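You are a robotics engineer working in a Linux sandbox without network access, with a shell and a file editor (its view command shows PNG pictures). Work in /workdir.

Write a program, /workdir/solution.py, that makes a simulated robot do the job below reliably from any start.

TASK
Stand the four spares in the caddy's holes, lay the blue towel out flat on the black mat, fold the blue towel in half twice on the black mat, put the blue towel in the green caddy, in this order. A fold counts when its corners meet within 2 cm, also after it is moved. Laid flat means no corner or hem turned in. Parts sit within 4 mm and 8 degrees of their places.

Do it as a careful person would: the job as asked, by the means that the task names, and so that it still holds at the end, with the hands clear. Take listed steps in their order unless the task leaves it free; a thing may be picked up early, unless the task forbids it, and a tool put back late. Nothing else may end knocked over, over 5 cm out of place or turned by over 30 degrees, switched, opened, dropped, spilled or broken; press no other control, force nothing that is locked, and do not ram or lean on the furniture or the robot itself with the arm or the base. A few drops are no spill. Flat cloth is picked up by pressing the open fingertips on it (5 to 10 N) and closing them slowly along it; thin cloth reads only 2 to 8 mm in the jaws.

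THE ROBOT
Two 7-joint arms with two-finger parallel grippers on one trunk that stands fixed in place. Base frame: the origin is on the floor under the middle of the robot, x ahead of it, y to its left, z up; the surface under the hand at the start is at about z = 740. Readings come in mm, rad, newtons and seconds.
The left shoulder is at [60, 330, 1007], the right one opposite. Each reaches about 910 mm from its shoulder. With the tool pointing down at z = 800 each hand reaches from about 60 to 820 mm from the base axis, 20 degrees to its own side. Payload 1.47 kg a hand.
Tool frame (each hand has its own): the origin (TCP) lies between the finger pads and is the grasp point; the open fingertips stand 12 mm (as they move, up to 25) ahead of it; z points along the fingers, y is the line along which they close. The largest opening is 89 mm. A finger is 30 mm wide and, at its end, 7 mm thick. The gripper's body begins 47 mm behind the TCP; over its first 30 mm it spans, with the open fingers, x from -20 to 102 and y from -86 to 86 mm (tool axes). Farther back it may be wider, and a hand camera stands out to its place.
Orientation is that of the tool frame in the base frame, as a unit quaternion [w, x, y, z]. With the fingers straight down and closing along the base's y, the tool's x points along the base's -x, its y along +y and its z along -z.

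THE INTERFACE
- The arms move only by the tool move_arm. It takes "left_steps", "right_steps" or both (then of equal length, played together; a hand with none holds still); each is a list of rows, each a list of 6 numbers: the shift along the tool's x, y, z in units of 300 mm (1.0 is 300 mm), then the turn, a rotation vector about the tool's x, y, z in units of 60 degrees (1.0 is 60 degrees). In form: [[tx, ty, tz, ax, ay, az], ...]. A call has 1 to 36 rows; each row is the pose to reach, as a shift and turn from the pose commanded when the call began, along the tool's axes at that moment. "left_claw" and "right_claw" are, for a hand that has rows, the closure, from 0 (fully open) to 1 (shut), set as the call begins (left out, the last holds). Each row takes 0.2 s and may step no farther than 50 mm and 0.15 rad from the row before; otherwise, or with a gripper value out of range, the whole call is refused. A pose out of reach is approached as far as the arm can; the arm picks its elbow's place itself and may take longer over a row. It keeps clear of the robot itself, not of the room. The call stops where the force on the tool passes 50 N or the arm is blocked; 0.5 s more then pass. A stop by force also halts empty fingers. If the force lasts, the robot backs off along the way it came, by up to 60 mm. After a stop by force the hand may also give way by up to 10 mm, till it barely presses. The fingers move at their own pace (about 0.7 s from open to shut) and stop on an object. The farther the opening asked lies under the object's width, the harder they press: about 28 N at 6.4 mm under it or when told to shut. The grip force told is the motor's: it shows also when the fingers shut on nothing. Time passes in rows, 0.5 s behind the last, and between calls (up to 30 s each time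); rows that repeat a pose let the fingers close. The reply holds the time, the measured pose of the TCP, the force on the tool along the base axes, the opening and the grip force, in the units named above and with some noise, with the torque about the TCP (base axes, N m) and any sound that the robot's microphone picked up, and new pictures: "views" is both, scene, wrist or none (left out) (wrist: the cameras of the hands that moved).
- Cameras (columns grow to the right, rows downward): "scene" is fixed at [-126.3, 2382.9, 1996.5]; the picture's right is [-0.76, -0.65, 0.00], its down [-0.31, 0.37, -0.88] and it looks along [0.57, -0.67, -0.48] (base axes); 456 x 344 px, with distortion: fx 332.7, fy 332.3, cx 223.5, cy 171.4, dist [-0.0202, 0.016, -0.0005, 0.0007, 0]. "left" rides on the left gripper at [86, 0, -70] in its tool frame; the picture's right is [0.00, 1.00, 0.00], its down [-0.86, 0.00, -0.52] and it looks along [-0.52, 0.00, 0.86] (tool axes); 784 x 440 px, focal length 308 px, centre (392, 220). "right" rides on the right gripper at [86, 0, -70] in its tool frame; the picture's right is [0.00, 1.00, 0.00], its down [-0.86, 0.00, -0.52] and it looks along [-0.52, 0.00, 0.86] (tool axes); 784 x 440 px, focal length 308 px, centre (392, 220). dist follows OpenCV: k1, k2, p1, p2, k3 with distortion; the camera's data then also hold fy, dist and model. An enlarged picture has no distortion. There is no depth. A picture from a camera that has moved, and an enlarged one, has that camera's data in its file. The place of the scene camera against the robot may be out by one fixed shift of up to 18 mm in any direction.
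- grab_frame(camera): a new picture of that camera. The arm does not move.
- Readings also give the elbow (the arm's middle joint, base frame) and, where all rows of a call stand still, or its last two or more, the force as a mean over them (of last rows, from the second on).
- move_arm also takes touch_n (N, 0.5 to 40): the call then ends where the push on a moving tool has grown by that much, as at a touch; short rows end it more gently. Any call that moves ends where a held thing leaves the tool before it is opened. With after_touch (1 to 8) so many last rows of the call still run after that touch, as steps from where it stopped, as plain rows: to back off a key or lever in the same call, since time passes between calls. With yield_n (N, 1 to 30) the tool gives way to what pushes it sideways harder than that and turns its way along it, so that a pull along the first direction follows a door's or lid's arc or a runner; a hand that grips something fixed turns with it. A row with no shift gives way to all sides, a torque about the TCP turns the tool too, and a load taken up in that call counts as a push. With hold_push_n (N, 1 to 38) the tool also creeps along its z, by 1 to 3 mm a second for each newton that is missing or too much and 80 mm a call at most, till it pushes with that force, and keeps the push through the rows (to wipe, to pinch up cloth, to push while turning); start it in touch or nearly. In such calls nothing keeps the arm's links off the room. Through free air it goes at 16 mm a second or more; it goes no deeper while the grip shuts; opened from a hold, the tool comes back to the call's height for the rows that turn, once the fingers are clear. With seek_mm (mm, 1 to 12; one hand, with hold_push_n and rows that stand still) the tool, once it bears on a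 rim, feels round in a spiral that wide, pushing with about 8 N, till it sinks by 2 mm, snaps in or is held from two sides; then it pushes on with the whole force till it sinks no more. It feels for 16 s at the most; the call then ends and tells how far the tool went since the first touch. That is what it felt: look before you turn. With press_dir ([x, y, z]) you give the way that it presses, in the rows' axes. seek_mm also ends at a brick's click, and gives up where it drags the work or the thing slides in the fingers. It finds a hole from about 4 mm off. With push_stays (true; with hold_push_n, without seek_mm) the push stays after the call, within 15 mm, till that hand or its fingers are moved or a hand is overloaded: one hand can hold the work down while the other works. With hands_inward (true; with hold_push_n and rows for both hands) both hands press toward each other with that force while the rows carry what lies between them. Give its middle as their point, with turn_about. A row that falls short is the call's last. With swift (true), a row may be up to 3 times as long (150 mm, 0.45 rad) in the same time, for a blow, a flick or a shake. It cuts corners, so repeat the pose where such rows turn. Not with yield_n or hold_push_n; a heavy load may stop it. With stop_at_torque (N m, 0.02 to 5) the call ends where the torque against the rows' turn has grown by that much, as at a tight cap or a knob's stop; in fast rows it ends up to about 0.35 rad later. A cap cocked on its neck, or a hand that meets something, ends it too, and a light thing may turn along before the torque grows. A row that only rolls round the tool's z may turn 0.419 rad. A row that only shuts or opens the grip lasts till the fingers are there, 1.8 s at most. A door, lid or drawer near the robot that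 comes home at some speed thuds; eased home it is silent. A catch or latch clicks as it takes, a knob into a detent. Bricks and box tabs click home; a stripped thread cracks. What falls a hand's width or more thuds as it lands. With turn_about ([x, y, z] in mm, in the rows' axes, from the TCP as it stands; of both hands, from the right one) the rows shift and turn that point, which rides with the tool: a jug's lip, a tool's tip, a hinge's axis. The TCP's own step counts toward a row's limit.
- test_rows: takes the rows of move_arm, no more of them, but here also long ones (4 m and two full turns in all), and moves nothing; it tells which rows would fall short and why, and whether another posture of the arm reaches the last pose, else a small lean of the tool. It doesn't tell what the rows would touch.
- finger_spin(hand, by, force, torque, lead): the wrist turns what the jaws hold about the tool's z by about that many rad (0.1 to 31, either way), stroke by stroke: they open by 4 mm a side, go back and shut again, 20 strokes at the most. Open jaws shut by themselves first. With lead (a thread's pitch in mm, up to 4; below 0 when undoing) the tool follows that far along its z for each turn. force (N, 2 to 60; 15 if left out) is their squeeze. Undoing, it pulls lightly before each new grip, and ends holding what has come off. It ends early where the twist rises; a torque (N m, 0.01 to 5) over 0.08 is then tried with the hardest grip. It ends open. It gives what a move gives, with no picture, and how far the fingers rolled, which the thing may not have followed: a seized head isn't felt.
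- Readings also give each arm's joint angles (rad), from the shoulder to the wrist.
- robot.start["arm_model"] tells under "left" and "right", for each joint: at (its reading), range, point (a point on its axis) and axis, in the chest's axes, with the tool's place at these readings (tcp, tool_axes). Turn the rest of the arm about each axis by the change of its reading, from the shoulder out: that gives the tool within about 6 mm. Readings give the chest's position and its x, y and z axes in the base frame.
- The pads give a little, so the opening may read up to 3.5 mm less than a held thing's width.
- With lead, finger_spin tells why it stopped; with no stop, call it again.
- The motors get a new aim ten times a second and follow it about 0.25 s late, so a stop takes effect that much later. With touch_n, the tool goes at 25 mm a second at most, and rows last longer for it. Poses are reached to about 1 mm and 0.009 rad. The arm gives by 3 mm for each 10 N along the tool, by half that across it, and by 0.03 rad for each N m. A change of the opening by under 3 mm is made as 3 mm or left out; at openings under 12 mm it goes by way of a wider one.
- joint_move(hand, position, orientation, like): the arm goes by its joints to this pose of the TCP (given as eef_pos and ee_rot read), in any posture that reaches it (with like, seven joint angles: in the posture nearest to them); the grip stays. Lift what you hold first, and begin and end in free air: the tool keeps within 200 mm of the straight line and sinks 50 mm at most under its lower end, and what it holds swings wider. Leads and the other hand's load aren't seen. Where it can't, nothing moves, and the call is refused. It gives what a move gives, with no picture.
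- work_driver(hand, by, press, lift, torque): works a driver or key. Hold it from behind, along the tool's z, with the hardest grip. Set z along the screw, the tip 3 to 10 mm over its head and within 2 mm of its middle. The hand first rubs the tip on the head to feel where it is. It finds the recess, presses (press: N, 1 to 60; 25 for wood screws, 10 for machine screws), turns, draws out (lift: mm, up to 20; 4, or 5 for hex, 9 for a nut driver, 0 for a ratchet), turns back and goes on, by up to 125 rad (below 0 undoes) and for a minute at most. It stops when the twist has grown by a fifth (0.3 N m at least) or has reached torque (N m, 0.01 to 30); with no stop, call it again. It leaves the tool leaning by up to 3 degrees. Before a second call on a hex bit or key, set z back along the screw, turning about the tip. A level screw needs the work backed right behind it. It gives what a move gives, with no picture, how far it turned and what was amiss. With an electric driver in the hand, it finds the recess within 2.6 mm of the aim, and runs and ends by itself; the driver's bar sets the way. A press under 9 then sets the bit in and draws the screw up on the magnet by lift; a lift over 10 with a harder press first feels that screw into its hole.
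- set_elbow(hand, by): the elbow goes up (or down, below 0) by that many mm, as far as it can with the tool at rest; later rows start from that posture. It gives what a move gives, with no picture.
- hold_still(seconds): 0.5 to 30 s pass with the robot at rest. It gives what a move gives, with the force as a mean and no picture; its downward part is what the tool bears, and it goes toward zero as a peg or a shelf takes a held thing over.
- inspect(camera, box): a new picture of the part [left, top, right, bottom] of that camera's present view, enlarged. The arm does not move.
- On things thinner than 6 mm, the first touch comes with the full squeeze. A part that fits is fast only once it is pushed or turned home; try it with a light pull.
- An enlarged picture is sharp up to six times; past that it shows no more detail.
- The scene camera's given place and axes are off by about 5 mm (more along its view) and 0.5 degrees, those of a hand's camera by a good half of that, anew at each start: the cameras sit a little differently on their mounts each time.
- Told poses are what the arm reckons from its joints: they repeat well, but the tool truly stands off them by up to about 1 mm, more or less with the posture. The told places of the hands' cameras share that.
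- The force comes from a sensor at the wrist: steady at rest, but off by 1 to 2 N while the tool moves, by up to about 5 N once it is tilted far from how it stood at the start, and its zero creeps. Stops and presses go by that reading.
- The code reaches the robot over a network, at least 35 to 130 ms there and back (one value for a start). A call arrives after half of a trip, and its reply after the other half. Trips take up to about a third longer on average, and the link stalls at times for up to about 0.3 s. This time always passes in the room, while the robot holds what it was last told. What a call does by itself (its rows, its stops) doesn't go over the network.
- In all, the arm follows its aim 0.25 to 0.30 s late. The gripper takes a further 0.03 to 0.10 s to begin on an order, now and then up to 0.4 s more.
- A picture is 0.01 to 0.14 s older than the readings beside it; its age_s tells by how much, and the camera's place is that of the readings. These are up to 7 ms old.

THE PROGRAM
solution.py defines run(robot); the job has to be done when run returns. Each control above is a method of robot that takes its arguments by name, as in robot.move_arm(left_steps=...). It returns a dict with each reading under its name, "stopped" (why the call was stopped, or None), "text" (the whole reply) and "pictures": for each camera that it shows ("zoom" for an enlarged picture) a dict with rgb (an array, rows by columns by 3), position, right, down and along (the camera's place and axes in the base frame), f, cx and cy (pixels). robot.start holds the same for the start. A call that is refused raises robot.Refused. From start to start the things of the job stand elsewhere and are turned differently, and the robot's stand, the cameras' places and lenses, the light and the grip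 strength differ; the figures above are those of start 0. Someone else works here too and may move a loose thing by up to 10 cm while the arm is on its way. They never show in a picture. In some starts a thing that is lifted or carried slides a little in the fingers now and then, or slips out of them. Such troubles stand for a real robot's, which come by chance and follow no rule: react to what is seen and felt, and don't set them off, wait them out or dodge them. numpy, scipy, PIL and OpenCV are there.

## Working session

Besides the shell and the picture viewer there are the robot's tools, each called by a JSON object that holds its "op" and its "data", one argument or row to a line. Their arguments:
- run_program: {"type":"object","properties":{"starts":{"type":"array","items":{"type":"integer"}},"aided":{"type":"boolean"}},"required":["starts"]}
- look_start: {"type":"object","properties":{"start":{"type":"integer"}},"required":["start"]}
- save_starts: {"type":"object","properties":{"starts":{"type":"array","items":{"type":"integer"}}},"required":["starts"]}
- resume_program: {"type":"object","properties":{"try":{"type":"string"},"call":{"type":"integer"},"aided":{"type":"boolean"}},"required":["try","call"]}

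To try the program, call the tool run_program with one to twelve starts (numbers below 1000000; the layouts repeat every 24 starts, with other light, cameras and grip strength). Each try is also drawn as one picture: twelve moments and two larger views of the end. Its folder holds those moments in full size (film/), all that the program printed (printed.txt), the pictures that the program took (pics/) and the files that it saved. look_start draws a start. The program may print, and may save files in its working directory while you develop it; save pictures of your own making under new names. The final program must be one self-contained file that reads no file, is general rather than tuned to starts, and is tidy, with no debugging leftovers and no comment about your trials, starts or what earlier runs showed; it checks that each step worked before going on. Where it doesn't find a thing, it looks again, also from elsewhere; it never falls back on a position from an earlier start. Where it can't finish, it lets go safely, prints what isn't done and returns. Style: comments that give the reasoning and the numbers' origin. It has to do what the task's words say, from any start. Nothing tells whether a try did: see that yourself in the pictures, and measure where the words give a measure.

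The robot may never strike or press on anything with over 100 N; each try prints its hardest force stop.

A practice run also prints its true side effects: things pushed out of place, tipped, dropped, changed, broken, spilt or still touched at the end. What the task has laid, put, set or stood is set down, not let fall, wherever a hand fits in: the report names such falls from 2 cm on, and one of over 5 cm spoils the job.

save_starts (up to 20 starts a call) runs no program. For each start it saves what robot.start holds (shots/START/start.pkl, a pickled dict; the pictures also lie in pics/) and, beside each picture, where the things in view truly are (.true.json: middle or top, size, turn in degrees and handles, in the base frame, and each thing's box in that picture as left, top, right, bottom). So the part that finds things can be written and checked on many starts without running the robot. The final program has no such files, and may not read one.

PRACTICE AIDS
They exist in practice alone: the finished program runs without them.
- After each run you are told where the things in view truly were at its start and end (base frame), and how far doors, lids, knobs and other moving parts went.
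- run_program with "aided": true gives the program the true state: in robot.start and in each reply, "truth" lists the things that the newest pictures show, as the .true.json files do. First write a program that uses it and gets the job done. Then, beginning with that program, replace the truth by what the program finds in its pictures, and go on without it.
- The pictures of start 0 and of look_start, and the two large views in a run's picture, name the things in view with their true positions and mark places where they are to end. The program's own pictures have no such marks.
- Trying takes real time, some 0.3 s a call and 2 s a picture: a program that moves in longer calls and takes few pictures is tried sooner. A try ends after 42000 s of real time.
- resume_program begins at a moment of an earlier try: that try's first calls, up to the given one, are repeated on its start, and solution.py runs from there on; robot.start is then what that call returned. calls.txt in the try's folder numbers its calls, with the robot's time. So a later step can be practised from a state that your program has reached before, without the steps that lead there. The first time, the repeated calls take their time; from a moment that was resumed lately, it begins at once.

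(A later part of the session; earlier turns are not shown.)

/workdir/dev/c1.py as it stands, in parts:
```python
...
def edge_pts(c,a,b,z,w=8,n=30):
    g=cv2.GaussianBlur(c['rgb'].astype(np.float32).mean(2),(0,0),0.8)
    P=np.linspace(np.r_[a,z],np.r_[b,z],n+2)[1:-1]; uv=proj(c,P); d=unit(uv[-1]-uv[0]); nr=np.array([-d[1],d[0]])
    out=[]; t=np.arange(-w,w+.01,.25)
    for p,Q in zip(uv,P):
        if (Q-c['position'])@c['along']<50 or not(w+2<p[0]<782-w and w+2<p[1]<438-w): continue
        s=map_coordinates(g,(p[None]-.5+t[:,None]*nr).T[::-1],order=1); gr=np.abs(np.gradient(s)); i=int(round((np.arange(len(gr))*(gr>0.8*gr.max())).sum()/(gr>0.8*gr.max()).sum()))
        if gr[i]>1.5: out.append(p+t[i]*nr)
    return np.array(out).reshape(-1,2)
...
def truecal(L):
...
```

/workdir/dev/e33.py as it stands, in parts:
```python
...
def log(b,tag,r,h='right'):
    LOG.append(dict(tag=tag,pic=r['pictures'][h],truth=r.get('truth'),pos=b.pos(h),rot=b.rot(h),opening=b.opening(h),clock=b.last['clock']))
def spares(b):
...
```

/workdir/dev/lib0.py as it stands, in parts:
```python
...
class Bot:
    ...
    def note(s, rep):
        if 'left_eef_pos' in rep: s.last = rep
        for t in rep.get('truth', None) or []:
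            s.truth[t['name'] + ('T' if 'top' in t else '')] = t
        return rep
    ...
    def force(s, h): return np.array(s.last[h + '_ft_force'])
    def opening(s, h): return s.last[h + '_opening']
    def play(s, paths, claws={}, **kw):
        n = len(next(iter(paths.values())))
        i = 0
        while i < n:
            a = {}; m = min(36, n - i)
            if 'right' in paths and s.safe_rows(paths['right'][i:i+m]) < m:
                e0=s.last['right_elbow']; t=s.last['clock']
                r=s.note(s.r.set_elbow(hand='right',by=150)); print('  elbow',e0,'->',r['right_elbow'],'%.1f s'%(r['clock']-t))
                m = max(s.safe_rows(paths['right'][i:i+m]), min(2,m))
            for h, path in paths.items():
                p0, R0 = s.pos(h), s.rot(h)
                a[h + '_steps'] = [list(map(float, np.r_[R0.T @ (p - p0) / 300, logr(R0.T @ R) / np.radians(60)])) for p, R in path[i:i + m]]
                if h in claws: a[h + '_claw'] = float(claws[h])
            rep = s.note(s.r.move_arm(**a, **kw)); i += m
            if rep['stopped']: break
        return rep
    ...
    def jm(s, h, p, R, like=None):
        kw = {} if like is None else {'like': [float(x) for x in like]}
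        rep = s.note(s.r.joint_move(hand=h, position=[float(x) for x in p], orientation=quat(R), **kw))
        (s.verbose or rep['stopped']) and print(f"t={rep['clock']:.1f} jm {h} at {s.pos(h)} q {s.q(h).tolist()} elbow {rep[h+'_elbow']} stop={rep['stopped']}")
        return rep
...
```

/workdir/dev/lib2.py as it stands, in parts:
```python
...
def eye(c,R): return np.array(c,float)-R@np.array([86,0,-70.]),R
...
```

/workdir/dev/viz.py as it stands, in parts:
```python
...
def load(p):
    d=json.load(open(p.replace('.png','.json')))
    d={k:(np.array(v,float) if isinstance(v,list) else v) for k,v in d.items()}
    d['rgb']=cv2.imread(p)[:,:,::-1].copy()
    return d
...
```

View /tmp/a.png

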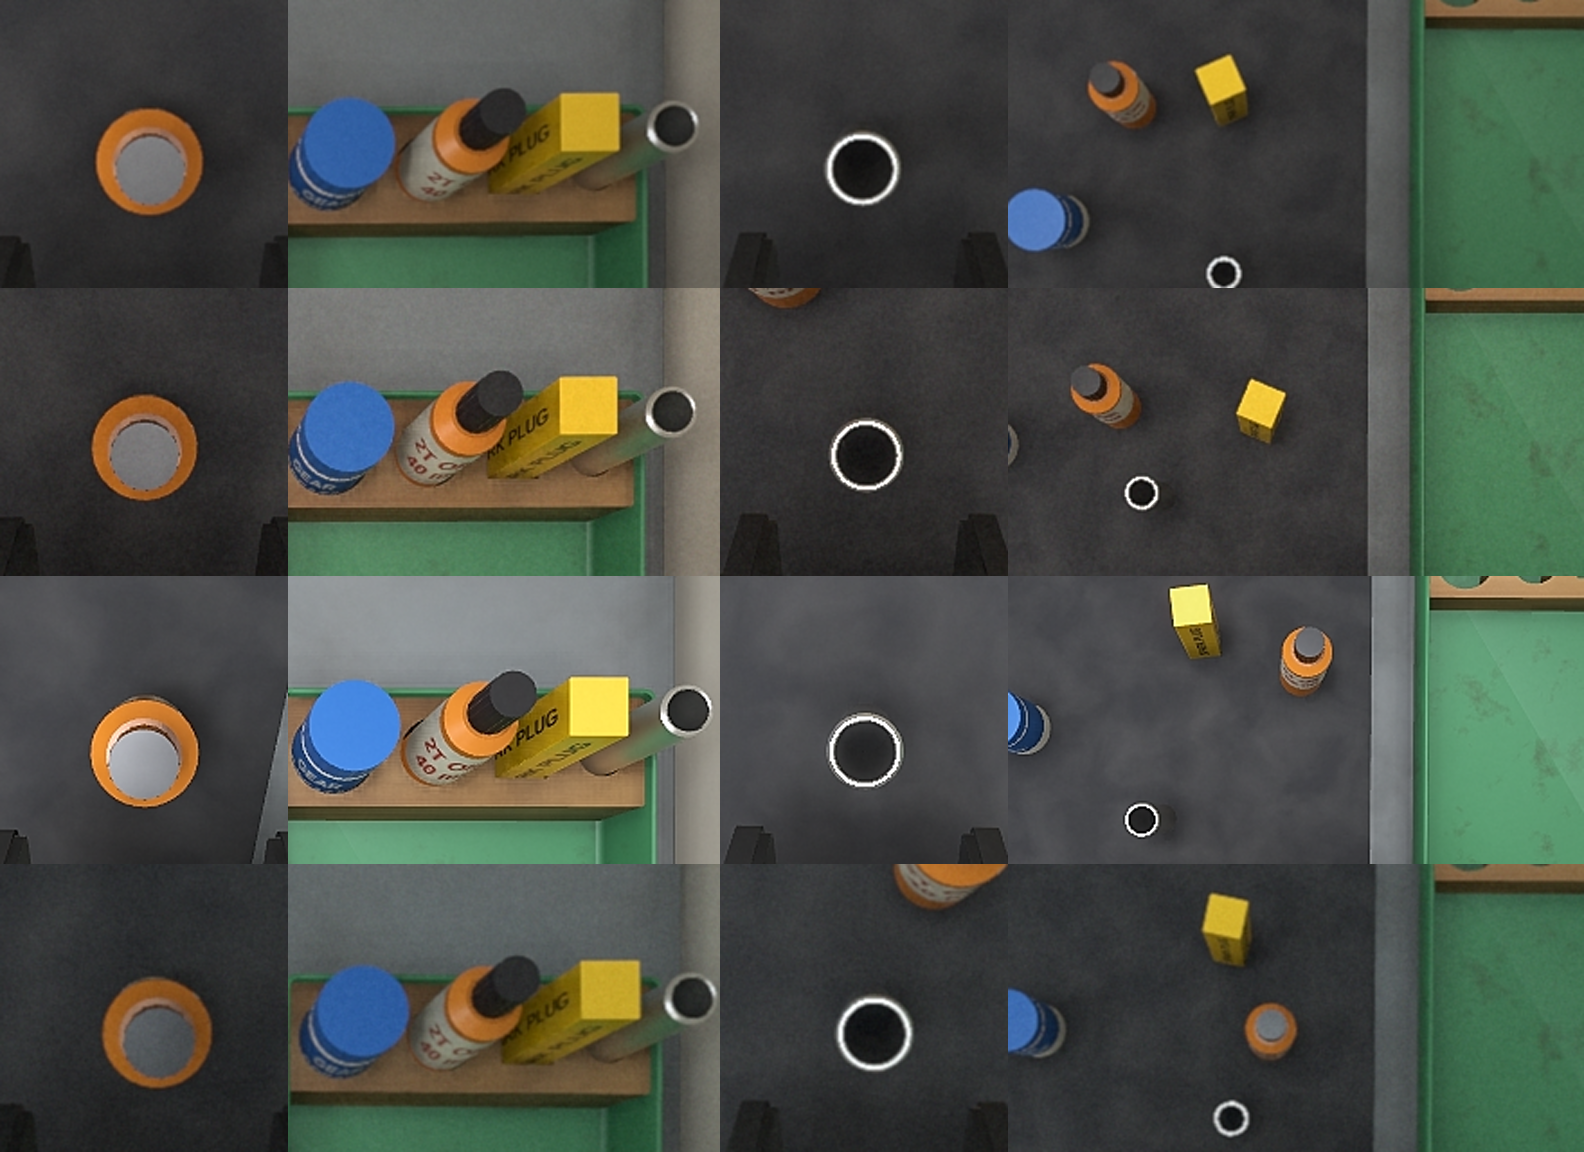

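```bash
mkdir -p /workdir/src; cd /workdir/src; cat > a_base.py <<'E'
"""Stand four spares in a caddy, then spread a towel, fold it twice and lay it in the caddy.

Lengths are in mm and angles in degrees, in the base frame. All places come from the hand cameras;
the scene camera is too far off to be of use. Only the things' sizes and colours are given here.
"""
from collections import namedtuple

import cv2
import numpy as np
from scipy.ndimage import map_coordinates
from scipy.optimize import least_squares
from scipy.spatial.transform import Rotation

UP = np.array([0., 0., 1.])
HANDS = ('left', 'right')
OTHER = {'left': 'right', 'right': 'left'}
SIDE = {'left': 1, 'right': -1}
SHOULDER = {hand: np.array([60., 330. * SIDE[hand]]) for hand in HANDS}
WIDE = 88.8                              # the full opening, as it reads
CAMERA = np.array([86., 0., -70.])       # a hand camera in its tool's frame
LOOK_DOWN = 31                           # with this lean of the tool its camera looks straight down

MAT = 743.                               # the told table height and 3 mm of mat
CADDY_FLOOR, BLOCK_TOP, CADDY_RIM = MAT + 1, MAT + 29, MAT + 31

# Hue from, hue to, least saturation, after white balance. Glare pales the pot's lid and the
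# carton's top, so their limits are low; wood (0.5) differs from the phial (0.75) in saturation.
COLOURS = {'blue': (195, 235, 0.22), 'green': (100, 165, 0.25), 'yellow': (41, 66, 0.42),
           'orange': (12, 37, 0.66), 'wood': (20, 42, 0.36)}


class Setback(Exception):
    """A step has not worked out."""


# ---------------------------------------------------------------------------------- geometry

def unit(vector):
    return np.asarray(vector, float) / np.linalg.norm(vector)


def distance(a, b):
    return float(np.linalg.norm(np.subtract(a, b)))


def wrap(angle, period=360):
    """The equal angle nearest to zero."""
    return (angle + period / 2) % period - period / 2


def toward(heading):
    """The level unit vector with this heading."""
    return np.array([np.cos(np.radians(heading)), np.sin(np.radians(heading)), 0.])


def heading_of(vector):
    return float(np.degrees(np.arctan2(vector[1], vector[0])))


def at_height(point, z):
    return np.array([point[0], point[1], z], float)


def turn(axis, angle):
    return Rotation.from_rotvec(np.radians(angle) * np.asarray(axis, float)).as_matrix()


def turn_between(first, second):
    """The rotation vector (rad) from one orientation to another, in the first one's axes."""
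    return Rotation.from_matrix(first.T @ second).as_rotvec()


def tool(heading=0., lean=0., roll=0.):
    """The orientation with the fingers leaning from straight down toward the heading.

    At roll 0 the camera is on the upper, far side and the jaws close across the heading.
    """
    return turn(UP, heading) @ turn([0, -1, 0], lean) @ np.diag([1., -1., -1.]) @ turn(UP, roll)


def bearing(hand, point):
    """The heading from a hand's shoulder to a point. Leaning this way is easiest on the wrist."""
    return heading_of(np.asarray(point[:2]) - SHOULDER[hand])


def outstretched(hand, point, lean, roll=0.):
    return np.array(point, float), tool(bearing(hand, point), lean, roll)


def looking(eye, axes=tool(0, LOOK_DOWN)):
    """The tool's pose that puts its camera at the eye."""
    return np.asarray(eye, float) - axes @ CAMERA, axes


def finger_length(opening):
    """How far the fingertips stand ahead of the TCP: 12 mm when open, 24 when shut.

    The fingers swing on links of 55 mm whose pivots lie 8.9 mm off the middle.
    """
    return np.sqrt(55 ** 2 - (opening / 2 - 8.9) ** 2) - 30.04


def meeting_point(lines):
    """The point nearest to all (origin, direction) lines, and its greatest distance from them."""
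    across = [np.eye(3) - np.outer(way, way) for _, way in lines]
    point = np.linalg.solve(sum(across), sum(a @ origin for a, (origin, _) in zip(across, lines)))
    return point, max(np.linalg.norm(np.cross(point - origin, way)) for origin, way in lines)


def circle(radius, count=32, phase=0.):
    angles = np.radians(phase + np.arange(count) * 360 / count)
    return radius * np.c_[np.cos(angles), np.sin(angles)]


# ---------------------------------------------------------------------------------- pictures

def sample(image, pixels):
    """Interpolated values of a one-channel image; a pixel's middle lies at +0.5."""
    return map_coordinates(image, [pixels[..., 1] - .5, pixels[..., 0] - .5], order=1, mode='nearest')


def patches(mask, least=1):
    """The outer contours of a mask's patches, largest first, in pixel coordinates."""
    contours = cv2.findContours(mask.astype(np.uint8), cv2.RETR_EXTERNAL, cv2.CHAIN_APPROX_NONE)[0]
    contours = sorted(contours, key=cv2.contourArea, reverse=True)
    return [c[:, 0] + .5 for c in contours if cv2.contourArea(c) >= least]


def opened(mask, size=3):
    return cv2.morphologyEx(mask.astype(np.uint8), cv2.MORPH_OPEN, np.ones((size, size)))


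def area_of(polygon):
    return cv2.contourArea(np.float32(polygon[:, :2]))


class Box(namedtuple('Box', 'centre heading length width')):
    """A level rectangle; its length lies along the heading."""

    @classmethod
    def around(cls, points, near=0.):
        """The smallest one that holds the points, with the heading nearest to `near`."""
        centre, sides, angle = cv2.minAreaRect(np.float32(np.asarray(points)[:, :2]))
        heading = near + wrap(angle - near, 90)
        if round((heading - angle) / 90) % 2:
            sides = sides[::-1]
        return cls(at_height(centre, MAT), heading, *sides)

    def point(self, ahead=0., left=0., z=MAT):
        return at_height(self.centre + ahead * toward(self.heading) + left * toward(self.heading + 90), z)

    def local(self, points):
        """Ahead and to the left of the middle."""
        return (np.asarray(points)[..., :2] - self.centre[:2]) @ turn(UP, self.heading)[:2, :2]

    def holds(self, points, margin=0.):
        return (np.abs(self.local(points)) <= np.array([self.length, self.width]) / 2 + margin).all(-1)


class View:
    """A hand camera's picture, corrected for the camera's seat and its colour cast."""

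    def __init__(self, picture, shift=np.zeros(3), gains=1.):
        self.axes = np.array([picture[key] for key in ('right', 'down', 'along')], float).T
        self.eye = np.array(picture['position'], float) + self.axes @ shift
        self.focal = picture['f']
        self.middle = np.array([picture['cx'], picture['cy']], float)
        self.rgb = np.float32(picture['rgb'] * gains)
        smooth = cv2.GaussianBlur(self.rgb, (0, 0), 0.7)
        self.grey = smooth.mean(2)
        self.hue, self.saturation, self.value = cv2.split(cv2.cvtColor(smooth, cv2.COLOR_RGB2HSV))

    def pixels(self, points):
        local = (np.asarray(points, float) - self.eye) @ self.axes
        return self.middle + self.focal * local[..., :2] / np.maximum(local[..., 2:], 1)

    def rays(self, pixels):
        flat = (np.asarray(pixels, float) - self.middle) / self.focal
        rays = np.concatenate([flat, np.ones_like(flat[..., :1])], -1) @ self.axes.T
        return rays / np.linalg.norm(rays, axis=-1, keepdims=True)

    def on_level(self, pixels, z):
        rays = self.rays(pixels)
        return self.eye + rays * (z - self.eye[2]) / np.minimum(rays[..., 2:], -0.01)

    def mask(self, colour):
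        first, last, least = COLOURS[colour]
        return (self.hue > first) & (self.hue < last) & (self.saturation > least) & (self.value > 25)

    def inside(self, pixels, margin=2):
        return ((pixels > margin) & (pixels < np.array(self.grey.shape[::-1]) - margin)).all(-1)


# ---------------------------------------------------------------------------------- the robot

class Rig:
    """The robot, moved by poses in the base frame."""

    def __init__(self, robot):
        self.robot = robot
        self.reply = robot.start
        self.shift = {hand: np.zeros(3) for hand in HANDS}
        self.gains = {hand: np.ones(3) for hand in HANDS}
        self.stopped = None

    def position(self, hand):
        return np.array(self.reply[hand + '_eef_pos'], float)

    def axes(self, hand):
        w, x, y, z = self.reply[hand + '_ee_rot']
        return Rotation.from_quat([x, y, z, w]).as_matrix()

    def pose(self, hand):
        return self.position(hand), self.axes(hand)

    def opening(self, hand):
        return self.reply[hand + '_opening']

    def call(self, control, **arguments):
        try:
            self.reply = getattr(self.robot, control)(**arguments)
        except self.robot.Refused as refusal:
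            raise Setback(f'{control} was refused: {refusal}')
        self.stopped = self.reply['stopped']
        dbg_call(self, control)  #DBG

    def view(self, hand):
        reply = self.robot.grab_frame(camera=hand)
        dbg_truth(reply)  #DBG
        return View(reply['pictures'][hand], self.shift[hand], self.gains[hand])

    def play(self, paths, jaws=None, **options):
        """Plays one pose a row, 36 rows a call, until a call is stopped."""
        for first in range(0, len(next(iter(paths.values()))), 36):
            arguments = dict(options)
            for hand, path in paths.items():
                origin, axes = self.pose(hand)
                arguments[hand + '_steps'] = [
                    np.r_[axes.T @ (point - origin) / 300, np.degrees(turn_between(axes, goal)) / 60].tolist()
                    for point, goal in path[first:first + 36]]
                opening = jaws.get(hand) if isinstance(jaws, dict) else jaws
                if opening is not None:
                    arguments[hand + '_claw'] = float(np.clip(1 - opening / WIDE, 0, 1))
            self.call('move_arm', **arguments)
            if self.stopped:
                break

    def move(self, routes, jaws=None, step=35., rest=0, **options):
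        """Moves hands through (point, axes) poses together, `step` mm a row; None keeps a value.

        Without a touch guard or a push, a stop or a pose that is not reached is a setback.
        """
        routes = {hand: route if isinstance(route, list) else [route] for hand, route in routes.items()}
        paths = {hand: [self.pose(hand)] for hand in routes}
        for leg in range(max(map(len, routes.values()))):
            legs = {}
            for hand, route in routes.items():
                origin, axes = paths[hand][-1]
                point, goal = route[min(leg, len(route) - 1)]
                legs[hand] = (origin, axes, np.zeros(3) if point is None else point - origin,
                              np.zeros(3) if goal is None else turn_between(axes, goal))
            rows = int(max(max(np.linalg.norm(shift) / step, np.linalg.norm(spin) / 0.13)
                           for _, _, shift, spin in legs.values())) + 1
            for hand, (origin, axes, shift, spin) in legs.items():
                paths[hand] += [(origin + shift * part, axes @ Rotation.from_rotvec(spin * part).as_matrix())
                                for part in np.arange(1, rows + 1) / rows]
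        self.play({hand: path[1:] + path[-1:] * rest for hand, path in paths.items()}, jaws, **options)
        if not options:
            if self.stopped:
                raise Setback(f'a move was stopped ({self.stopped})')
            for hand, path in paths.items():
                if distance(self.position(hand), path[-1][0]) > 25:
                    raise Setback(f'the {hand} hand did not reach {path[-1][0].round()}')

    def grip(self, hands, opening, **options):
        """Opens or shuts the jaws in place; such a row lasts till the fingers are there."""
        hands = [hands] if isinstance(hands, str) else hands
        self.play({hand: [self.pose(hand)] for hand in hands}, opening, **options)

    def rise(self, hands, by, jaws=None):
        hands = [hands] if isinstance(hands, str) else hands
        self.move({hand: (self.position(hand) + by * UP, None) for hand in hands}, jaws)

    def posture(self, hand, pose, like):
        """Goes to a pose by the joints. Rows let the elbow drift; this sets it right again."""
        x, y, z, w = Rotation.from_matrix(pose[1]).as_quat().tolist()
        self.call('joint_move', hand=hand, position=pose[0].tolist(), orientation=[w, x, y, z], like=like)
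        if self.stopped:
            raise Setback(f'the {hand} arm was stopped ({self.stopped})')

    def calibrate(self, hand, views):
        """Finds how a camera sits from where it sees the tips of the open fingers.

        The fingers are dark and ride with the camera, so they stay dark in the brightest of
        several pictures. The outline is that of a fingertip in the tool's frame: the ends of its
        front edge, of its back and of its pad.
        """
        image = np.log(np.max([view.grey for view in views], 0) + 20)
        lean = np.radians(LOOK_DOWN)
        to_camera = np.array([[0, 1, 0], [-np.cos(lean), 0, -np.sin(lean)], [-np.sin(lean), 0, np.cos(lean)]])
        shifts = np.stack(np.meshgrid(*[np.arange(-32, 32, 0.5)] * 2), -1).reshape(-1, 1, 2)
        lines = []
        for side in (1, -1):
            score = 0
            for ends in FINGERTIP:
                local = (np.linspace(*ends, 8) * [1, side, 1] - CAMERA) @ to_camera.T
                pixels = views[0].middle + views[0].focal * local[:, :2] / local[:, 2:]
                outward = side * unit(pixels[-1] - pixels[0])[::-1] * [1.5, -1.5]
                score = score + (sample(image, pixels + shifts + outward)
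                                 - sample(image, pixels + shifts - outward)).mean(1).clip(0) ** 0.5
            tip = to_camera @ (np.mean(FINGERTIP[0], 0) * [1, side, 1] - CAMERA)
            seen = tip[:2] / tip[2] + shifts[score.argmax(), 0] / views[0].focal
            lines.append((tip, unit([*seen, 1])))
        shift, miss = meeting_point(lines)
        if miss < 1.5 and np.abs(shift).max() < 14:
            self.shift[hand] = shift


FINGERTIP = (((15, 46.5, 12), (15, 49.5, 12)), ((15, 51.4, 10), (15, 51.4, -2)), ((-8, 44.4, 11.5), (10, 44.4, 11.5)))
E
cat > dbg.py <<'E'


# ---- development hooks
import time, pickle
np.set_printoptions(precision=1, suppress=True, linewidth=200)
TRUTH = {}; DBG = dict(n=0, elbow=0, t0=time.time(), verbose=False, rig=None, log=[])
def dbg_truth(reply):
    for t in reply.get('truth', None) or []:
        TRUTH[t['name'] + ('T' if 'top' in t else '')] = t
def dbg_call(rig, control):
    DBG['rig'] = rig; dbg_truth(rig.reply)
    e = rig.reply['right_elbow'][1]
    if e < -395 and e < DBG['elbow'] - 3: DBG['elbow'] = e; say('ELBOW', e, rig.position('right'))
    if DBG['verbose']: say(control, *[(rig.position(h), rig.opening(h), np.round(rig.reply[h + '_joint angles'], 1).tolist()) for h in HANDS], str(rig.stopped)[:60])
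def say(*a):
    print('%.0f' % (DBG['rig'].reply['clock'] if DBG['rig'] else 0), *[round(float(x), 1) if isinstance(x, (float, np.floating)) else x for x in a])
def corners():
    t = TRUTH.get('blue towel'); return t and np.array(t['own_corners'])
def towel(tag=''):
    c = corners()
    if c is not None: say('TOWEL', tag, c.astype(int).tolist(), int(TRUTH['blue towel']['top_z']))
def keep(view, name='', marks=(), lines=(), true=True):
    o = np.ascontiguousarray(view.rgb.clip(0, 255).astype(np.uint8)[:, :, ::-1])
    for p in marks: cv2.circle(o, tuple(map(int, view.pixels(p))), 4, (0, 255, 255), 1)
    for l in lines: cv2.polylines(o, [view.pixels(l).astype(np.int32)], True, (0, 255, 0), 1)
    if true and corners() is not None:
        for i, p in enumerate(corners()):
            q = tuple(map(int, np.clip(view.pixels(p), -99, 999))); cv2.circle(o, q, 2, (0, 0, 255), 1); cv2.putText(o, str(i), (q[0] + 4, q[1]), 0, 0.45, (0, 0, 255))
    DBG['n'] += 1; cv2.putText(o, '%d %s t=%.0f' % (DBG['n'], name, DBG['rig'].reply['clock'] if DBG['rig'] else 0), (10, 22), 0, 0.7, (0, 255, 0), 2)
    cv2.imwrite('top%03d.png' % DBG['n'], o)
    DBG['log'].append((name, view.eye, view.axes, view.rgb.clip(0, 255).astype(np.uint8), dict(TRUTH)))
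def scene(name=''):
    r = DBG['rig'].robot.inspect(camera='scene', box=[310, 105, 400, 195]); dbg_truth(r); keep(View(r['pictures']['zoom']), name)
def dbg_end():
    pickle.dump(DBG['log'], open('log.pkl', 'wb')); say('real', time.time() - DBG['t0'])
E
cd ../dev; cat > c3.py <<'E'
import c1,pickle,glob
exec(open('../src/a_base.py').read())
np.set_printoptions(precision=2,suppress=True)
class R: start={}
D=[]
for d in sorted(glob.glob('../runs/042*')):
    L=pickle.load(open(d+'/log.pkl','rb')); x,e=c1.truecal(L); D.append((x,[View(l['pic']) for l in L if l['tag'] in('start','over')]))
lean=np.radians(31); tc=np.array([[0,1,0],[-np.cos(lean),0,-np.sin(lean)],[-np.sin(lean),0,np.cos(lean)]])
# best outward offset of each model edge, under the true mount
for ei,(ends,ax) in enumerate(zip(FINGERTIP,(2,1,1))):
    out=[]
    for x,vs in D:
        im=np.log(np.max([v.grey for v in vs],0)+20); Rm=Rotation.from_rotvec(np.radians(x[3:6])).as_matrix()
        for side in (1,-1):
            sc=[]; ts=np.arange(-3,3,.05)
            for t in ts:
                P=np.linspace(*ends,8); P[:,ax]+=t
                lo=((P*[1,side,1]-CAMERA)@tc.T-x[:3])@Rm; px=vs[0].middle+307.7*lo[:,:2]/lo[:,2:]
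                o=side*unit(px[-1]-px[0])[::-1]*[1.5,-1.5]; sc.append((sample(im,px+o)-sample(im,px-o)).mean())
            out.append(ts[np.argmax(sc)])
    print(ei,np.array(out),np.median(out))
for x,vs in D:
    r=Rig(R); r.calibrate('right',vs); eff=x[:3]+np.cross(np.radians(x[3:6]),[0,0,150])
    print(x[:3],'effective',eff,'found',r.shift['right'],'err',r.shift['right']-eff)
E
python3 c3.py
```

```text
0 [-1.95 -2.1  -2.   -2.25 -1.5  -1.2  -1.9  -2.45 -1.95 -1.5  -1.1  -1.35] -1.9250000000000038
1 [-0.25  1.85  0.25  1.05  1.3   1.1  -0.5   2.    1.15  0.2   1.55  1.6 ] 1.1249999999999853
2 [ 0.15  2.15  0.5   1.25  1.15  0.75 -0.15  2.45  1.2   0.2   1.1   1.15] 1.1249999999999853
[-2.15 -1.46  0.42] effective [-1.6  -1.19  0.42] found [-0.68 -2.    2.64] err [ 0.91 -0.8   2.22]
[-1.5  -0.12  0.09] effective [-1.06  0.21  0.09] found [-0.77 -0.57  2.09] err [ 0.29 -0.78  1.99]
[-0.08 -4.46  3.44] effective [-0.65 -5.18  3.44] found [-0.21 -4.95  4.85] err [0.44 0.23 1.41]
[-3.31 -1.51  4.25] effective [-3.46 -1.73  4.25] found [-1.84 -1.62  6.2 ] err [1.62 0.11 1.95]
[ 2.01  0.59 -0.58] effective [ 2.61 -0.1  -0.58] found [ 1.78 -0.37  1.34] err [-0.83 -0.26  1.91]
[ 0.67  0.96 -1.66] effective [ 0.76 -0.25 -1.66] found [0.78 0.3  1.71] err [0.02 0.55 3.37]
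```

```bash
cd /workdir/src; python3 - <<'E'
s=open('a_base.py').read()
s=s[:s.index("\n\nFINGERTIP = (((")]
s=s.replace("""LOOK_DOWN = 31  ""","""FINGERTIP = (((15, 47.5, 10.1), (15, 50.5, 10.1)),      # an open finger's outline, in the tool's frame:
             ((15, 52.4, 8), (15, 52.4, -3)),           # its front edge, its back, the end of its pad
             ((-8, 45.4, 11.5), (10, 45.4, 11.5)))
LOOK_DOWN = 31  """)
s=s.replace("""        several pictures. The outline is that of a fingertip in the tool's frame: the ends of its
        front edge, of its back and of its pad.
""","""        several pictures. What is left, a turn of about 0.3 degrees, is 0.5 mm at working range.
""")
open('a_base.py','w').write(s)
E
cat > b_find.py <<'E'


# ---------------------------------------------------------------------------------- finding things

# rings: (radius, height) of the coloured part of the body. hole: its width in the caddy's block.
# grip: how far above its foot a spare is taken, near its top so that the fingers clear the block.
Spare = namedtuple('Spare', 'name colour width height rings hole grip')
TUBE = Spare('tube spanner', None, 22, 70, ((11, 0), (11, 70)), 23.3, 60)
POT = Spare('grease pot', 'blue', 41, 54, ((20, 7), (20.5, 54)), 41.3, 48)
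CARTON = Spare('plug carton', 'yellow', 24, 75, ((17, 0), (17, 75)), 25.5, 63)
PHIAL = Spare('oil phial', 'orange', 32, 84, ((16, 0), (16, 61), (11, 67)), 33.4, 59)
# The narrow gaps between the holes suit this order best.
SPARES = (TUBE, POT, CARTON, PHIAL)

# foot: the middle of the bottom face. heading: of a side if it stands, of its top if it lies.
# misfit: how far (mm) the outline seen is from the one expected.
Place = namedtuple('Place', 'foot heading lying misfit')
Caddy = namedtuple('Caddy', 'box block')         # the box heads toward the block's end


def find_mat(view):
    """The mat is the large patch darker than the table (0.6 times as bright) and without colour."""
    grid = np.stack(np.meshgrid(np.arange(400., 1000, 2), np.arange(-500., 400, 2), [MAT]), -1)[:, :, 0]
    pixels = view.pixels(grid)
    grey, saturation = sample(view.grey, pixels), sample(view.saturation, pixels)
    plain = view.inside(pixels) & (saturation < 0.2)
    ahead = plain & (pixels[..., 1] < 250)         # the fingers begin below this row
    limit = cv2.threshold(grey[ahead].clip(0, 255).astype(np.uint8), 0, 255, cv2.THRESH_OTSU)[0]
    level = np.median(grey[ahead & (grey < limit)])
    found = patches(opened(plain & (grey < 1.28 * level) & (grey > 0.72 * level), 15), 150 ** 2)
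    if found:
        mat = Box.around((found[0] - .5) * 2 + grid[0, 0, :2])
        if area_of(found[0]) * 4 > 0.7 * mat.length * mat.width:
            return mat


def white_balance(view, mat):
    """The gains that make the mat grey."""
    grid = [mat.point(ahead, left) for ahead in range(-60, 160, 10) for left in range(-160, 160, 10)]
    pixels = view.pixels(grid)
    columns, rows = pixels[view.inside(pixels)].astype(int).T
    colour = np.median(view.rgb[rows, columns], 0)
    return colour.mean() / colour


def find_caddy(view):
    """The green tray, and the wooden block across one end of it."""
    green = opened(view.mask('green'), 2)
    found = patches(cv2.dilate(green, np.ones((3, 3))), 2000)
    if not found or not view.inside(found[0]).all():
        return None
    box = Box.around(view.on_level(found[0], CADDY_RIM))
    if box.width > box.length:
        box = Box.around(view.on_level(found[0], CADDY_RIM), box.heading + 90)
    rows, columns = np.nonzero(opened(view.mask('wood') & (view.saturation < COLOURS['orange'][2])))
    wood = view.on_level(np.c_[columns, rows] + .5, BLOCK_TOP)
    wood = wood[box.holds(wood)]
    if len(wood) < 200:
        return None
    if np.median(box.local(wood)[:, 0]) < 0:
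        box = box._replace(heading=wrap(box.heading + 180))
    # The block takes up the last 60 mm of the tray.
    return Caddy(box, Box(box.point(box.length / 2 - 32), box.heading, 60, box.width))


def outline_of(spare, width, heading, count=32):
    """Points along the outline of a spare's cross-section, or of its hole."""
    ring = circle(width / 2, count)
    if spare is CARTON:
        ring = (ring * (width / 2) / np.abs(ring).max(1, keepdims=True)) @ turn(UP, -heading)[:2, :2]
    return np.c_[ring, np.zeros(count)]


def contrast(view, image, centres, outer, inner):
    """How much higher the image is on the outer outline than on the inner, all the way round.

    It is the mean of the two weakest of eight sectors, so a mere arc of an edge does not count.
    """
    step = sample(image, view.pixels(centres[:, None] + outer)) - sample(image, view.pixels(centres[:, None] + inner))
    return np.sort(step.reshape(len(centres), 8, -1).mean(2), 1)[:, :2].mean(1)


def best_spot(score, box, z, step=1.5):
    """Where in the box the score is highest: first on a grid, then to a fifth of a millimetre."""
    def grid(reach_ahead, reach_left, step):
        ahead, left = np.meshgrid(np.arange(-reach_ahead, reach_ahead, step), np.arange(-reach_left, reach_left, step))
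        return np.c_[ahead.ravel(), left.ravel(), 0 * left.ravel()] @ turn(UP, -box.heading)

    spots = box.point(z=z) + grid(box.length / 2, box.width / 2, step)
    spots = spots[score(spots).argmax()] + grid(3, 3, 0.2)
    scores = score(spots)
    return spots[scores >= scores.max() - 0.1 * abs(scores.max())].mean(0), scores.max()


def find_hole(view, caddy, spare):
    """The middle of the spare's hole: the spot with wood all round an outline of its size."""
    wood = np.log(view.rgb[..., 0] + 10)          # the block's top is redder and lighter than any hole
    outer, inner = (outline_of(spare, spare.hole + more, caddy.box.heading) for more in (3, -3))
    hole, score = best_spot(lambda spots: contrast(view, wood, spots, outer, inner), caddy.block, BLOCK_TOP)
    DBG['hole'] = score  #DBG
    return hole if score > 0.25 else None


def body_points(spare, foot, heading, lying):
    """Points on the rims of a spare's coloured body."""
    if spare is CARTON:
        section = circle(1, 4, 45)
    else:
        section = circle(1, 24)
    points = np.vstack([np.c_[radius * section, np.full(len(section), z)] for radius, z in spare.rings])
    return foot + points @ (turn(UP, heading) @ turn([0, 1, 0], 90 * lying)).T


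def middle_of(spare, place):
    return place.foot + spare.height / 2 * (toward(place.heading) if place.lying else UP)


def fit_body(view, spare, pixels):
    """The standing or lying place whose outline matches that of these pixels best.

    Convex outlines are compared by how far they reach in each of 24 directions.
    """
    ways = circle(1, 24)
    reach = (pixels @ ways.T).max(0) + 0.5
    rough = view.on_level((pixels.min(0) + pixels.max(0)) / 2, MAT + 25)
    scale = (view.eye[2] - MAT - 25) / view.focal
    places = []
    for lying, heading in ((False, 0), (False, 45), (True, 0), (True, 60), (True, 120)):
        def place_of(values):
            foot = at_height(values, MAT)
            if lying:
                foot += spare.width / 2 * UP - spare.height / 2 * toward(values[2])
            return foot, values[2], lying

        def misfit(values):
            return scale * ((view.pixels(body_points(spare, *place_of(values))) @ ways.T).max(0) - reach)

        fit = least_squares(misfit, [*rough[:2], heading], loss='soft_l1', diff_step=None, max_nfev=25)
        places.append(Place(*place_of(fit.x), float(np.sqrt(np.mean(fit.fun ** 2)))))
    return min(places, key=lambda place: place.misfit)


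def find_tube(view, area):
    """A standing tube shows as a bright ring round a dark bore."""
    light = np.log(view.grey + 10)
    ring, bore, beside = (outline_of(TUBE, width, 0, 16) for width in (20, 13, 27))

    def score(spots):
        return np.minimum(contrast(view, light, spots, ring, bore), contrast(view, light, spots, ring, beside) + 0.3)

    top, strength = best_spot(score, area, MAT + TUBE.height, 2)
    DBG['tube'] = strength  #DBG
    return Place(at_height(top, MAT), 0., False, 0.) if strength > 0.35 else None


def find_spare(view, spare, area):
    """The spare's place within the area, or None."""
    if spare is TUBE:
        return find_tube(view, area)
    # The label parts a body's colour into pieces, which 25 mm of closing join again.
    mask = opened(view.mask(spare.colour), 2)
    gap = int(25 * view.focal / (view.eye[2] - MAT)) | 1
    joined = cv2.dilate(mask, cv2.getStructuringElement(cv2.MORPH_ELLIPSE, (gap, gap))) if spare is PHIAL else mask
    count, labels = cv2.connectedComponents(cv2.dilate(joined, np.ones((5, 5))))
    places = []
    for label in range(1, count):
        rows, columns = np.nonzero(mask & (labels == label))
        pixels = np.c_[columns, rows] + .5
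        size = len(pixels) * ((view.eye[2] - MAT - 30) / view.focal) ** 2
        if 150 < size < 9000 and area.holds(view.on_level(pixels.mean(0), MAT + 30)):
            places.append(fit_body(view, spare, pixels))
    return min((place for place in places if place.misfit < 12), key=lambda place: place.misfit, default=None)
E
cd ../dev; cat > c4.py <<'E'
import pickle,glob,time
for f in ('a_base','b_find','dbg'): exec(open('../src/%s.py'%f).read())
class R: start={}
for d in sorted(glob.glob('../runs/042*')):
    L=pickle.load(open(d+'/log.pkl','rb')); r=Rig(R); t0=time.time()
    r.calibrate('right',[View(l['pic']) for l in L if l['tag'] in('start','over')]); r.calibrate('left',[View(l['pic']) for l in L if l['tag'] in('startL','overL')])
    sh=r.shift['right']; v=View(L[2]['pic'],sh); mat=find_mat(v); g=white_balance(v,mat); ml=find_mat(View(L[3]['pic'],r.shift['left']))
    cad=find_caddy(View(L[2]['pic'],sh,g))
    print(d,sh,r.shift['left'],'mat',np.r_[mat.centre[:2],mat[1:]],ml and np.r_[ml.centre[:2],ml[1:]],'caddy',np.r_[cad.box.centre[:2],cad.box[1:]])
    area=mat._replace(length=mat.length+60,width=mat.width+40)
    for l in L[2:]:
        v=View(l['pic'],sh,g); T={t['name']:t for t in l['truth']}; out=[]
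        for s in SPARES:
            if l['tag']=='over' or l['tag'] in('pre '+s.name,'at '+s.name):
                p=find_spare(v,s,area); t=T[s.name]
                out.append((s.name[:4],p and ((middle_of(s,p)-t['centre'])[:2].round(1).tolist(),round(p.misfit,1),'L'*p.lying,round(wrap(p.heading-t['yaw'],90)) if s is CARTON else round(float(DBG['tube']),2) if s is TUBE else '')))
            if l['tag']=='holes' or l['tag']=='carry '+s.name:
                h=find_hole(v,cad,s); out.append(('H'+s.name[:4],h is not None and h[:2].round(1).tolist(),round(float(DBG['hole']),2)))
        if out: print('  ',l['tag'][:5],str(out).replace("'",''),end='' if l['tag'][:2] in('pr','at') else '\n')
    print(time.time()-t0)
E
python3 c4.py
```

```text
../runs/042_start1 [-0.7 -1.5  0. ] [ 1.2  0.2 -4.4] mat [690. -84.   0. 368. 388.] [687. -85.   0. 366. 386.] caddy [ 674.4 -402.9    0.2  301.7  196.1]
   over [(tube, ([-0.3, 0.7], 0.0, , 1.33)), (grea, ([-0.6, 3.0], 1.3, , )), (plug, ([1.1, 0.0], 1.3, , 9)), (oil , ([-0.2, -0.3], 2.3, , ))]
   holes [(Htube, [796.3, -473.8], 0.72), (Hgrea, [796.1, -340.0], 0.68), (Hplug, [796.1, -433.7], 0.73), (Hoil , [796.2, -390.5], 0.64)]
   pre t [(tube, ([-0.3, -0.3], 0.0, , 1.58))]   at tu [(tube, ([-0.6, -0.4], 0.0, , 1.27))]   carry [(Htube, [795.0, -475.6], 0.53)]
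   pre g [(grea, ([0.7, -1.0], 1.6, , ))]   at gr [(grea, ([-1.5, -1.2], 0.9, , ))]   carry [(Hgrea, [795.3, -341.6], 0.72)]
   pre p [(plug, ([-1.1, -0.8], 0.8, , 2))]   at pl [(plug, ([-0.8, -1.3], 0.7, , -2))]   carry [(Hplug, [795.2, -434.3], 0.7)]
   pre o [(oil , ([-0.6, -1.1], 0.8, , ))]   at oi [(oil , ([-0.4, -1.1], 1.6, , ))]   carry [(Hoil , [795.4, -391.4], 0.75)]
1.766953468322754
../runs/042_start2 [-0.8 -0.1 -0.6] [ 2.2 -2.2  3.2] mat [692. -84.   0. 368. 388.] [691. -82.   0. 370. 388.] caddy [ 675.1 -402.8    0.1  301.7  194.7]
   over [(tube, ([0.6, 0.6], 0.0, , 1.35)), (grea, ([0.5, 3.6], 1.0, , )), (plug, ([1.8, -0.2], 0.9, , 1)), (oil , ([0.4, -0.0], 2.2, , ))]
   holes [(Htube, [795.0, -473.9], 0.77), (Hgrea, [795.0, -341.5], 0.64), (Hplug, [794.9, -434.3], 0.8), (Hoil , [795.3, -391.8], 0.62)]
   pre t [(tube, ([-0.0, -0.0], 0.0, , 1.56))]   at tu [(tube, ([-0.4, -0.5], 0.0, , 1.37))]   carry [(Htube, [795.4, -475.3], 0.54)]
   pre g [(grea, ([-0.2, -0.3], 1.4, , ))]   at gr [(grea, ([-1.4, -0.8], 0.8, , ))]   carry [(Hgrea, [795.3, -340.9], 0.79)]
   pre p [(plug, ([-0.2, -0.2], 0.8, , 2))]   at pl [(plug, ([-0.7, -0.3], 0.4, , 2))]   carry [(Hplug, [795.4, -434.6], 0.79)]
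   pre o [(oil , ([-0.1, -0.5], 0.8, , ))]   at oi [(oil , ([-0.2, -0.8], 1.6, , ))]   carry [(Hoil , [795.1, -392.0], 0.81)]
1.777803659439087
../runs/042_start3 [-0.5 -4.6  3. ] [-0.3  0.6  0.5] mat [688. -87.   0. 368. 390.] [692. -90.   0. 372. 392.] caddy [ 670.8 -405.2   -0.2  303.7  196.8]
   over [(tube, ([-1.0, -1.2], 0.0, , 1.12)), (grea, ([-1.2, 0.1], 0.9, , )), (plug, ([-2.3, -2.9], 1.2, , -8)), (oil , ([-2.3, -3.3], 3.1, , ))]
   holes [(Htube, [794.0, -474.5], 0.73), (Hgrea, [794.6, -342.1], 0.62), (Hplug, [794.2, -435.4], 0.95), (Hoil , [794.7, -392.8], 0.71)]
   pre t [(tube, ([-0.6, -0.4], 0.0, , 1.21))]   at tu [(tube, ([-0.6, -0.3], 0.0, , 1.44))]   carry [(Htube, [794.2, -475.6], 0.67)]
   pre g [(grea, ([-1.5, -0.4], 1.3, , ))]   at gr [(grea, ([-2.2, -0.4], 0.8, , ))]   carry [(Hgrea, [794.2, -341.9], 0.93)]
   pre p [(plug, ([-1.5, -0.8], 0.8, , -1))]   at pl [(plug, ([-1.2, -0.3], 0.4, , -1))]   carry [(Hplug, [794.4, -435.1], 0.81)]
   pre o [(oil , ([-1.8, -1.2], 0.7, , ))]   at oi [(oil , ([-1.7, -1.0], 1.8, , ))]   carry [(Hoil , [793.6, -391.7], 0.95)]
1.673060417175293
../runs/042_start4 [-1.8 -1.8  3.9] [ 4.4 -0.9  3.4] mat [690.6 -88.2  -0.4 368.8 388.9] [689. -86.   0. 370. 388.] caddy [ 671.6 -406.    -0.4  304.5  197.3]
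   over [(tube, ([-0.4, -2.1], 0.0, , 1.22)), (grea, ([1.5, 0.4], 1.2, , )), (plug, ([0.8, -3.5], 1.1, , 3)), (oil , ([0.0, -3.2], 1.7, , ))]
   holes [(Htube, [794.2, -476.1], 0.73), (Hgrea, [795.2, -343.1], 0.67), (Hplug, [794.5, -436.1], 0.78), (Hoil , [794.9, -393.2], 0.67)]
   pre t [(tube, ([-0.5, -2.0], 0.0, , 1.57))]   at tu [(tube, ([-0.5, -1.8], 0.0, , 1.33))]   carry [(Htube, [794.8, -475.4], 0.53)]
   pre g [(grea, ([0.5, -2.2], 1.8, , ))]   at gr [(grea, ([-0.9, -2.0], 0.9, , ))]   carry [(Hgrea, [794.7, -343.6], 0.71)]
   pre p [(plug, ([-0.5, -1.9], 0.9, , 3))]   at pl [(plug, ([-0.5, -1.8], 0.5, , -2))]   carry [(Hplug, [794.7, -436.9], 0.79)]
   pre o [(oil , ([-2.0, -2.9], 0.8, , ))]   at oi [(oil , ([-1.1, -2.3], 1.6, , ))]   carry [(Hoil , [794.8, -393.3], 0.74)]
1.6805951595306396
../runs/042_start5 [ 1.8  0.1 -0.9] [ 0.1 -0.6  0.5] mat [687. -83.   0. 366. 390.] [689.2 -84.3   0.3 367.7 387.9] caddy [ 672.9 -399.6    0.1  300.5  193.5]
   over [(tube, ([-1.0, 1.6], 0.0, , 1.24)), (grea, ([-2.8, 4.2], 1.2, , )), (plug, ([-1.4, 0.8], 1.0, , -2)), (oil , ([-2.1, 1.6], 2.3, , ))]
   holes [(Htube, [795.3, -471.7], 0.73), (Hgrea, [794.4, -339.6], 0.64), (Hplug, [795.0, -432.1], 0.77), (Hoil , [794.9, -389.5], 0.59)]
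   pre t [(tube, ([-0.5, 1.7], 0.0, , 1.4))]   at tu [(tube, ([0.2, 0.0], 0.0, , 1.34))]   carry [(Htube, [795.0, -473.5], 0.49)]
   pre g [(grea, ([0.9, -1.6], 1.4, , ))]   at gr [(grea, ([-0.9, -0.3], 0.7, , ))]   carry [(Hgrea, [794.7, -336.3], 0.77)]
   pre p [(plug, ([-2.6, 1.5], 0.7, , 0))]   at pl [(plug, ([-1.9, 0.1], 0.5, , 0))]   carry [(Hplug, False, 0.1)]
1.5582165718078613
../runs/042_start6 [ 0.9  0.8 -0.7] [-0.7  0.9 -5. ] mat [685. -86.   0. 366. 388.] None caddy [ 669.4 -403.     0.   300.   193.3]
   over [(tube, ([-2.3, -0.0], 0.0, , 1.16)), (grea, ([-5.5, 1.0], 1.4, , )), (plug, ([-2.7, -2.6], 1.0, , 1)), (oil , ([-5.1, -1.8], 2.8, , ))]
   holes [(Htube, [792.9, -473.1], 0.7), (Hgrea, [793.2, -341.5], 0.59), (Hplug, [793.1, -433.5], 0.81), (Hoil , [793.4, -391.3], 0.55)]
   pre t [(tube, ([-1.1, 0.1], 0.0, , 1.5))]   at tu [(tube, ([-0.3, 0.1], 0.0, , 1.45))]   carry [(Htube, [793.7, -474.4], 0.45)]
   pre g [(grea, ([-2.3, -1.2], 1.3, , ))]   at gr [(grea, ([-2.0, -1.1], 0.8, , ))]   carry [(Hgrea, [793.0, -340.4], 0.83)]
   pre p [(plug, ([-1.5, -1.3], 0.7, , -1))]   at pl [(plug, ([-1.0, -0.7], 0.7, , 1))]   carry [(Hplug, [791.9, -431.6], 0.79)]
1.5079278945922852
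```

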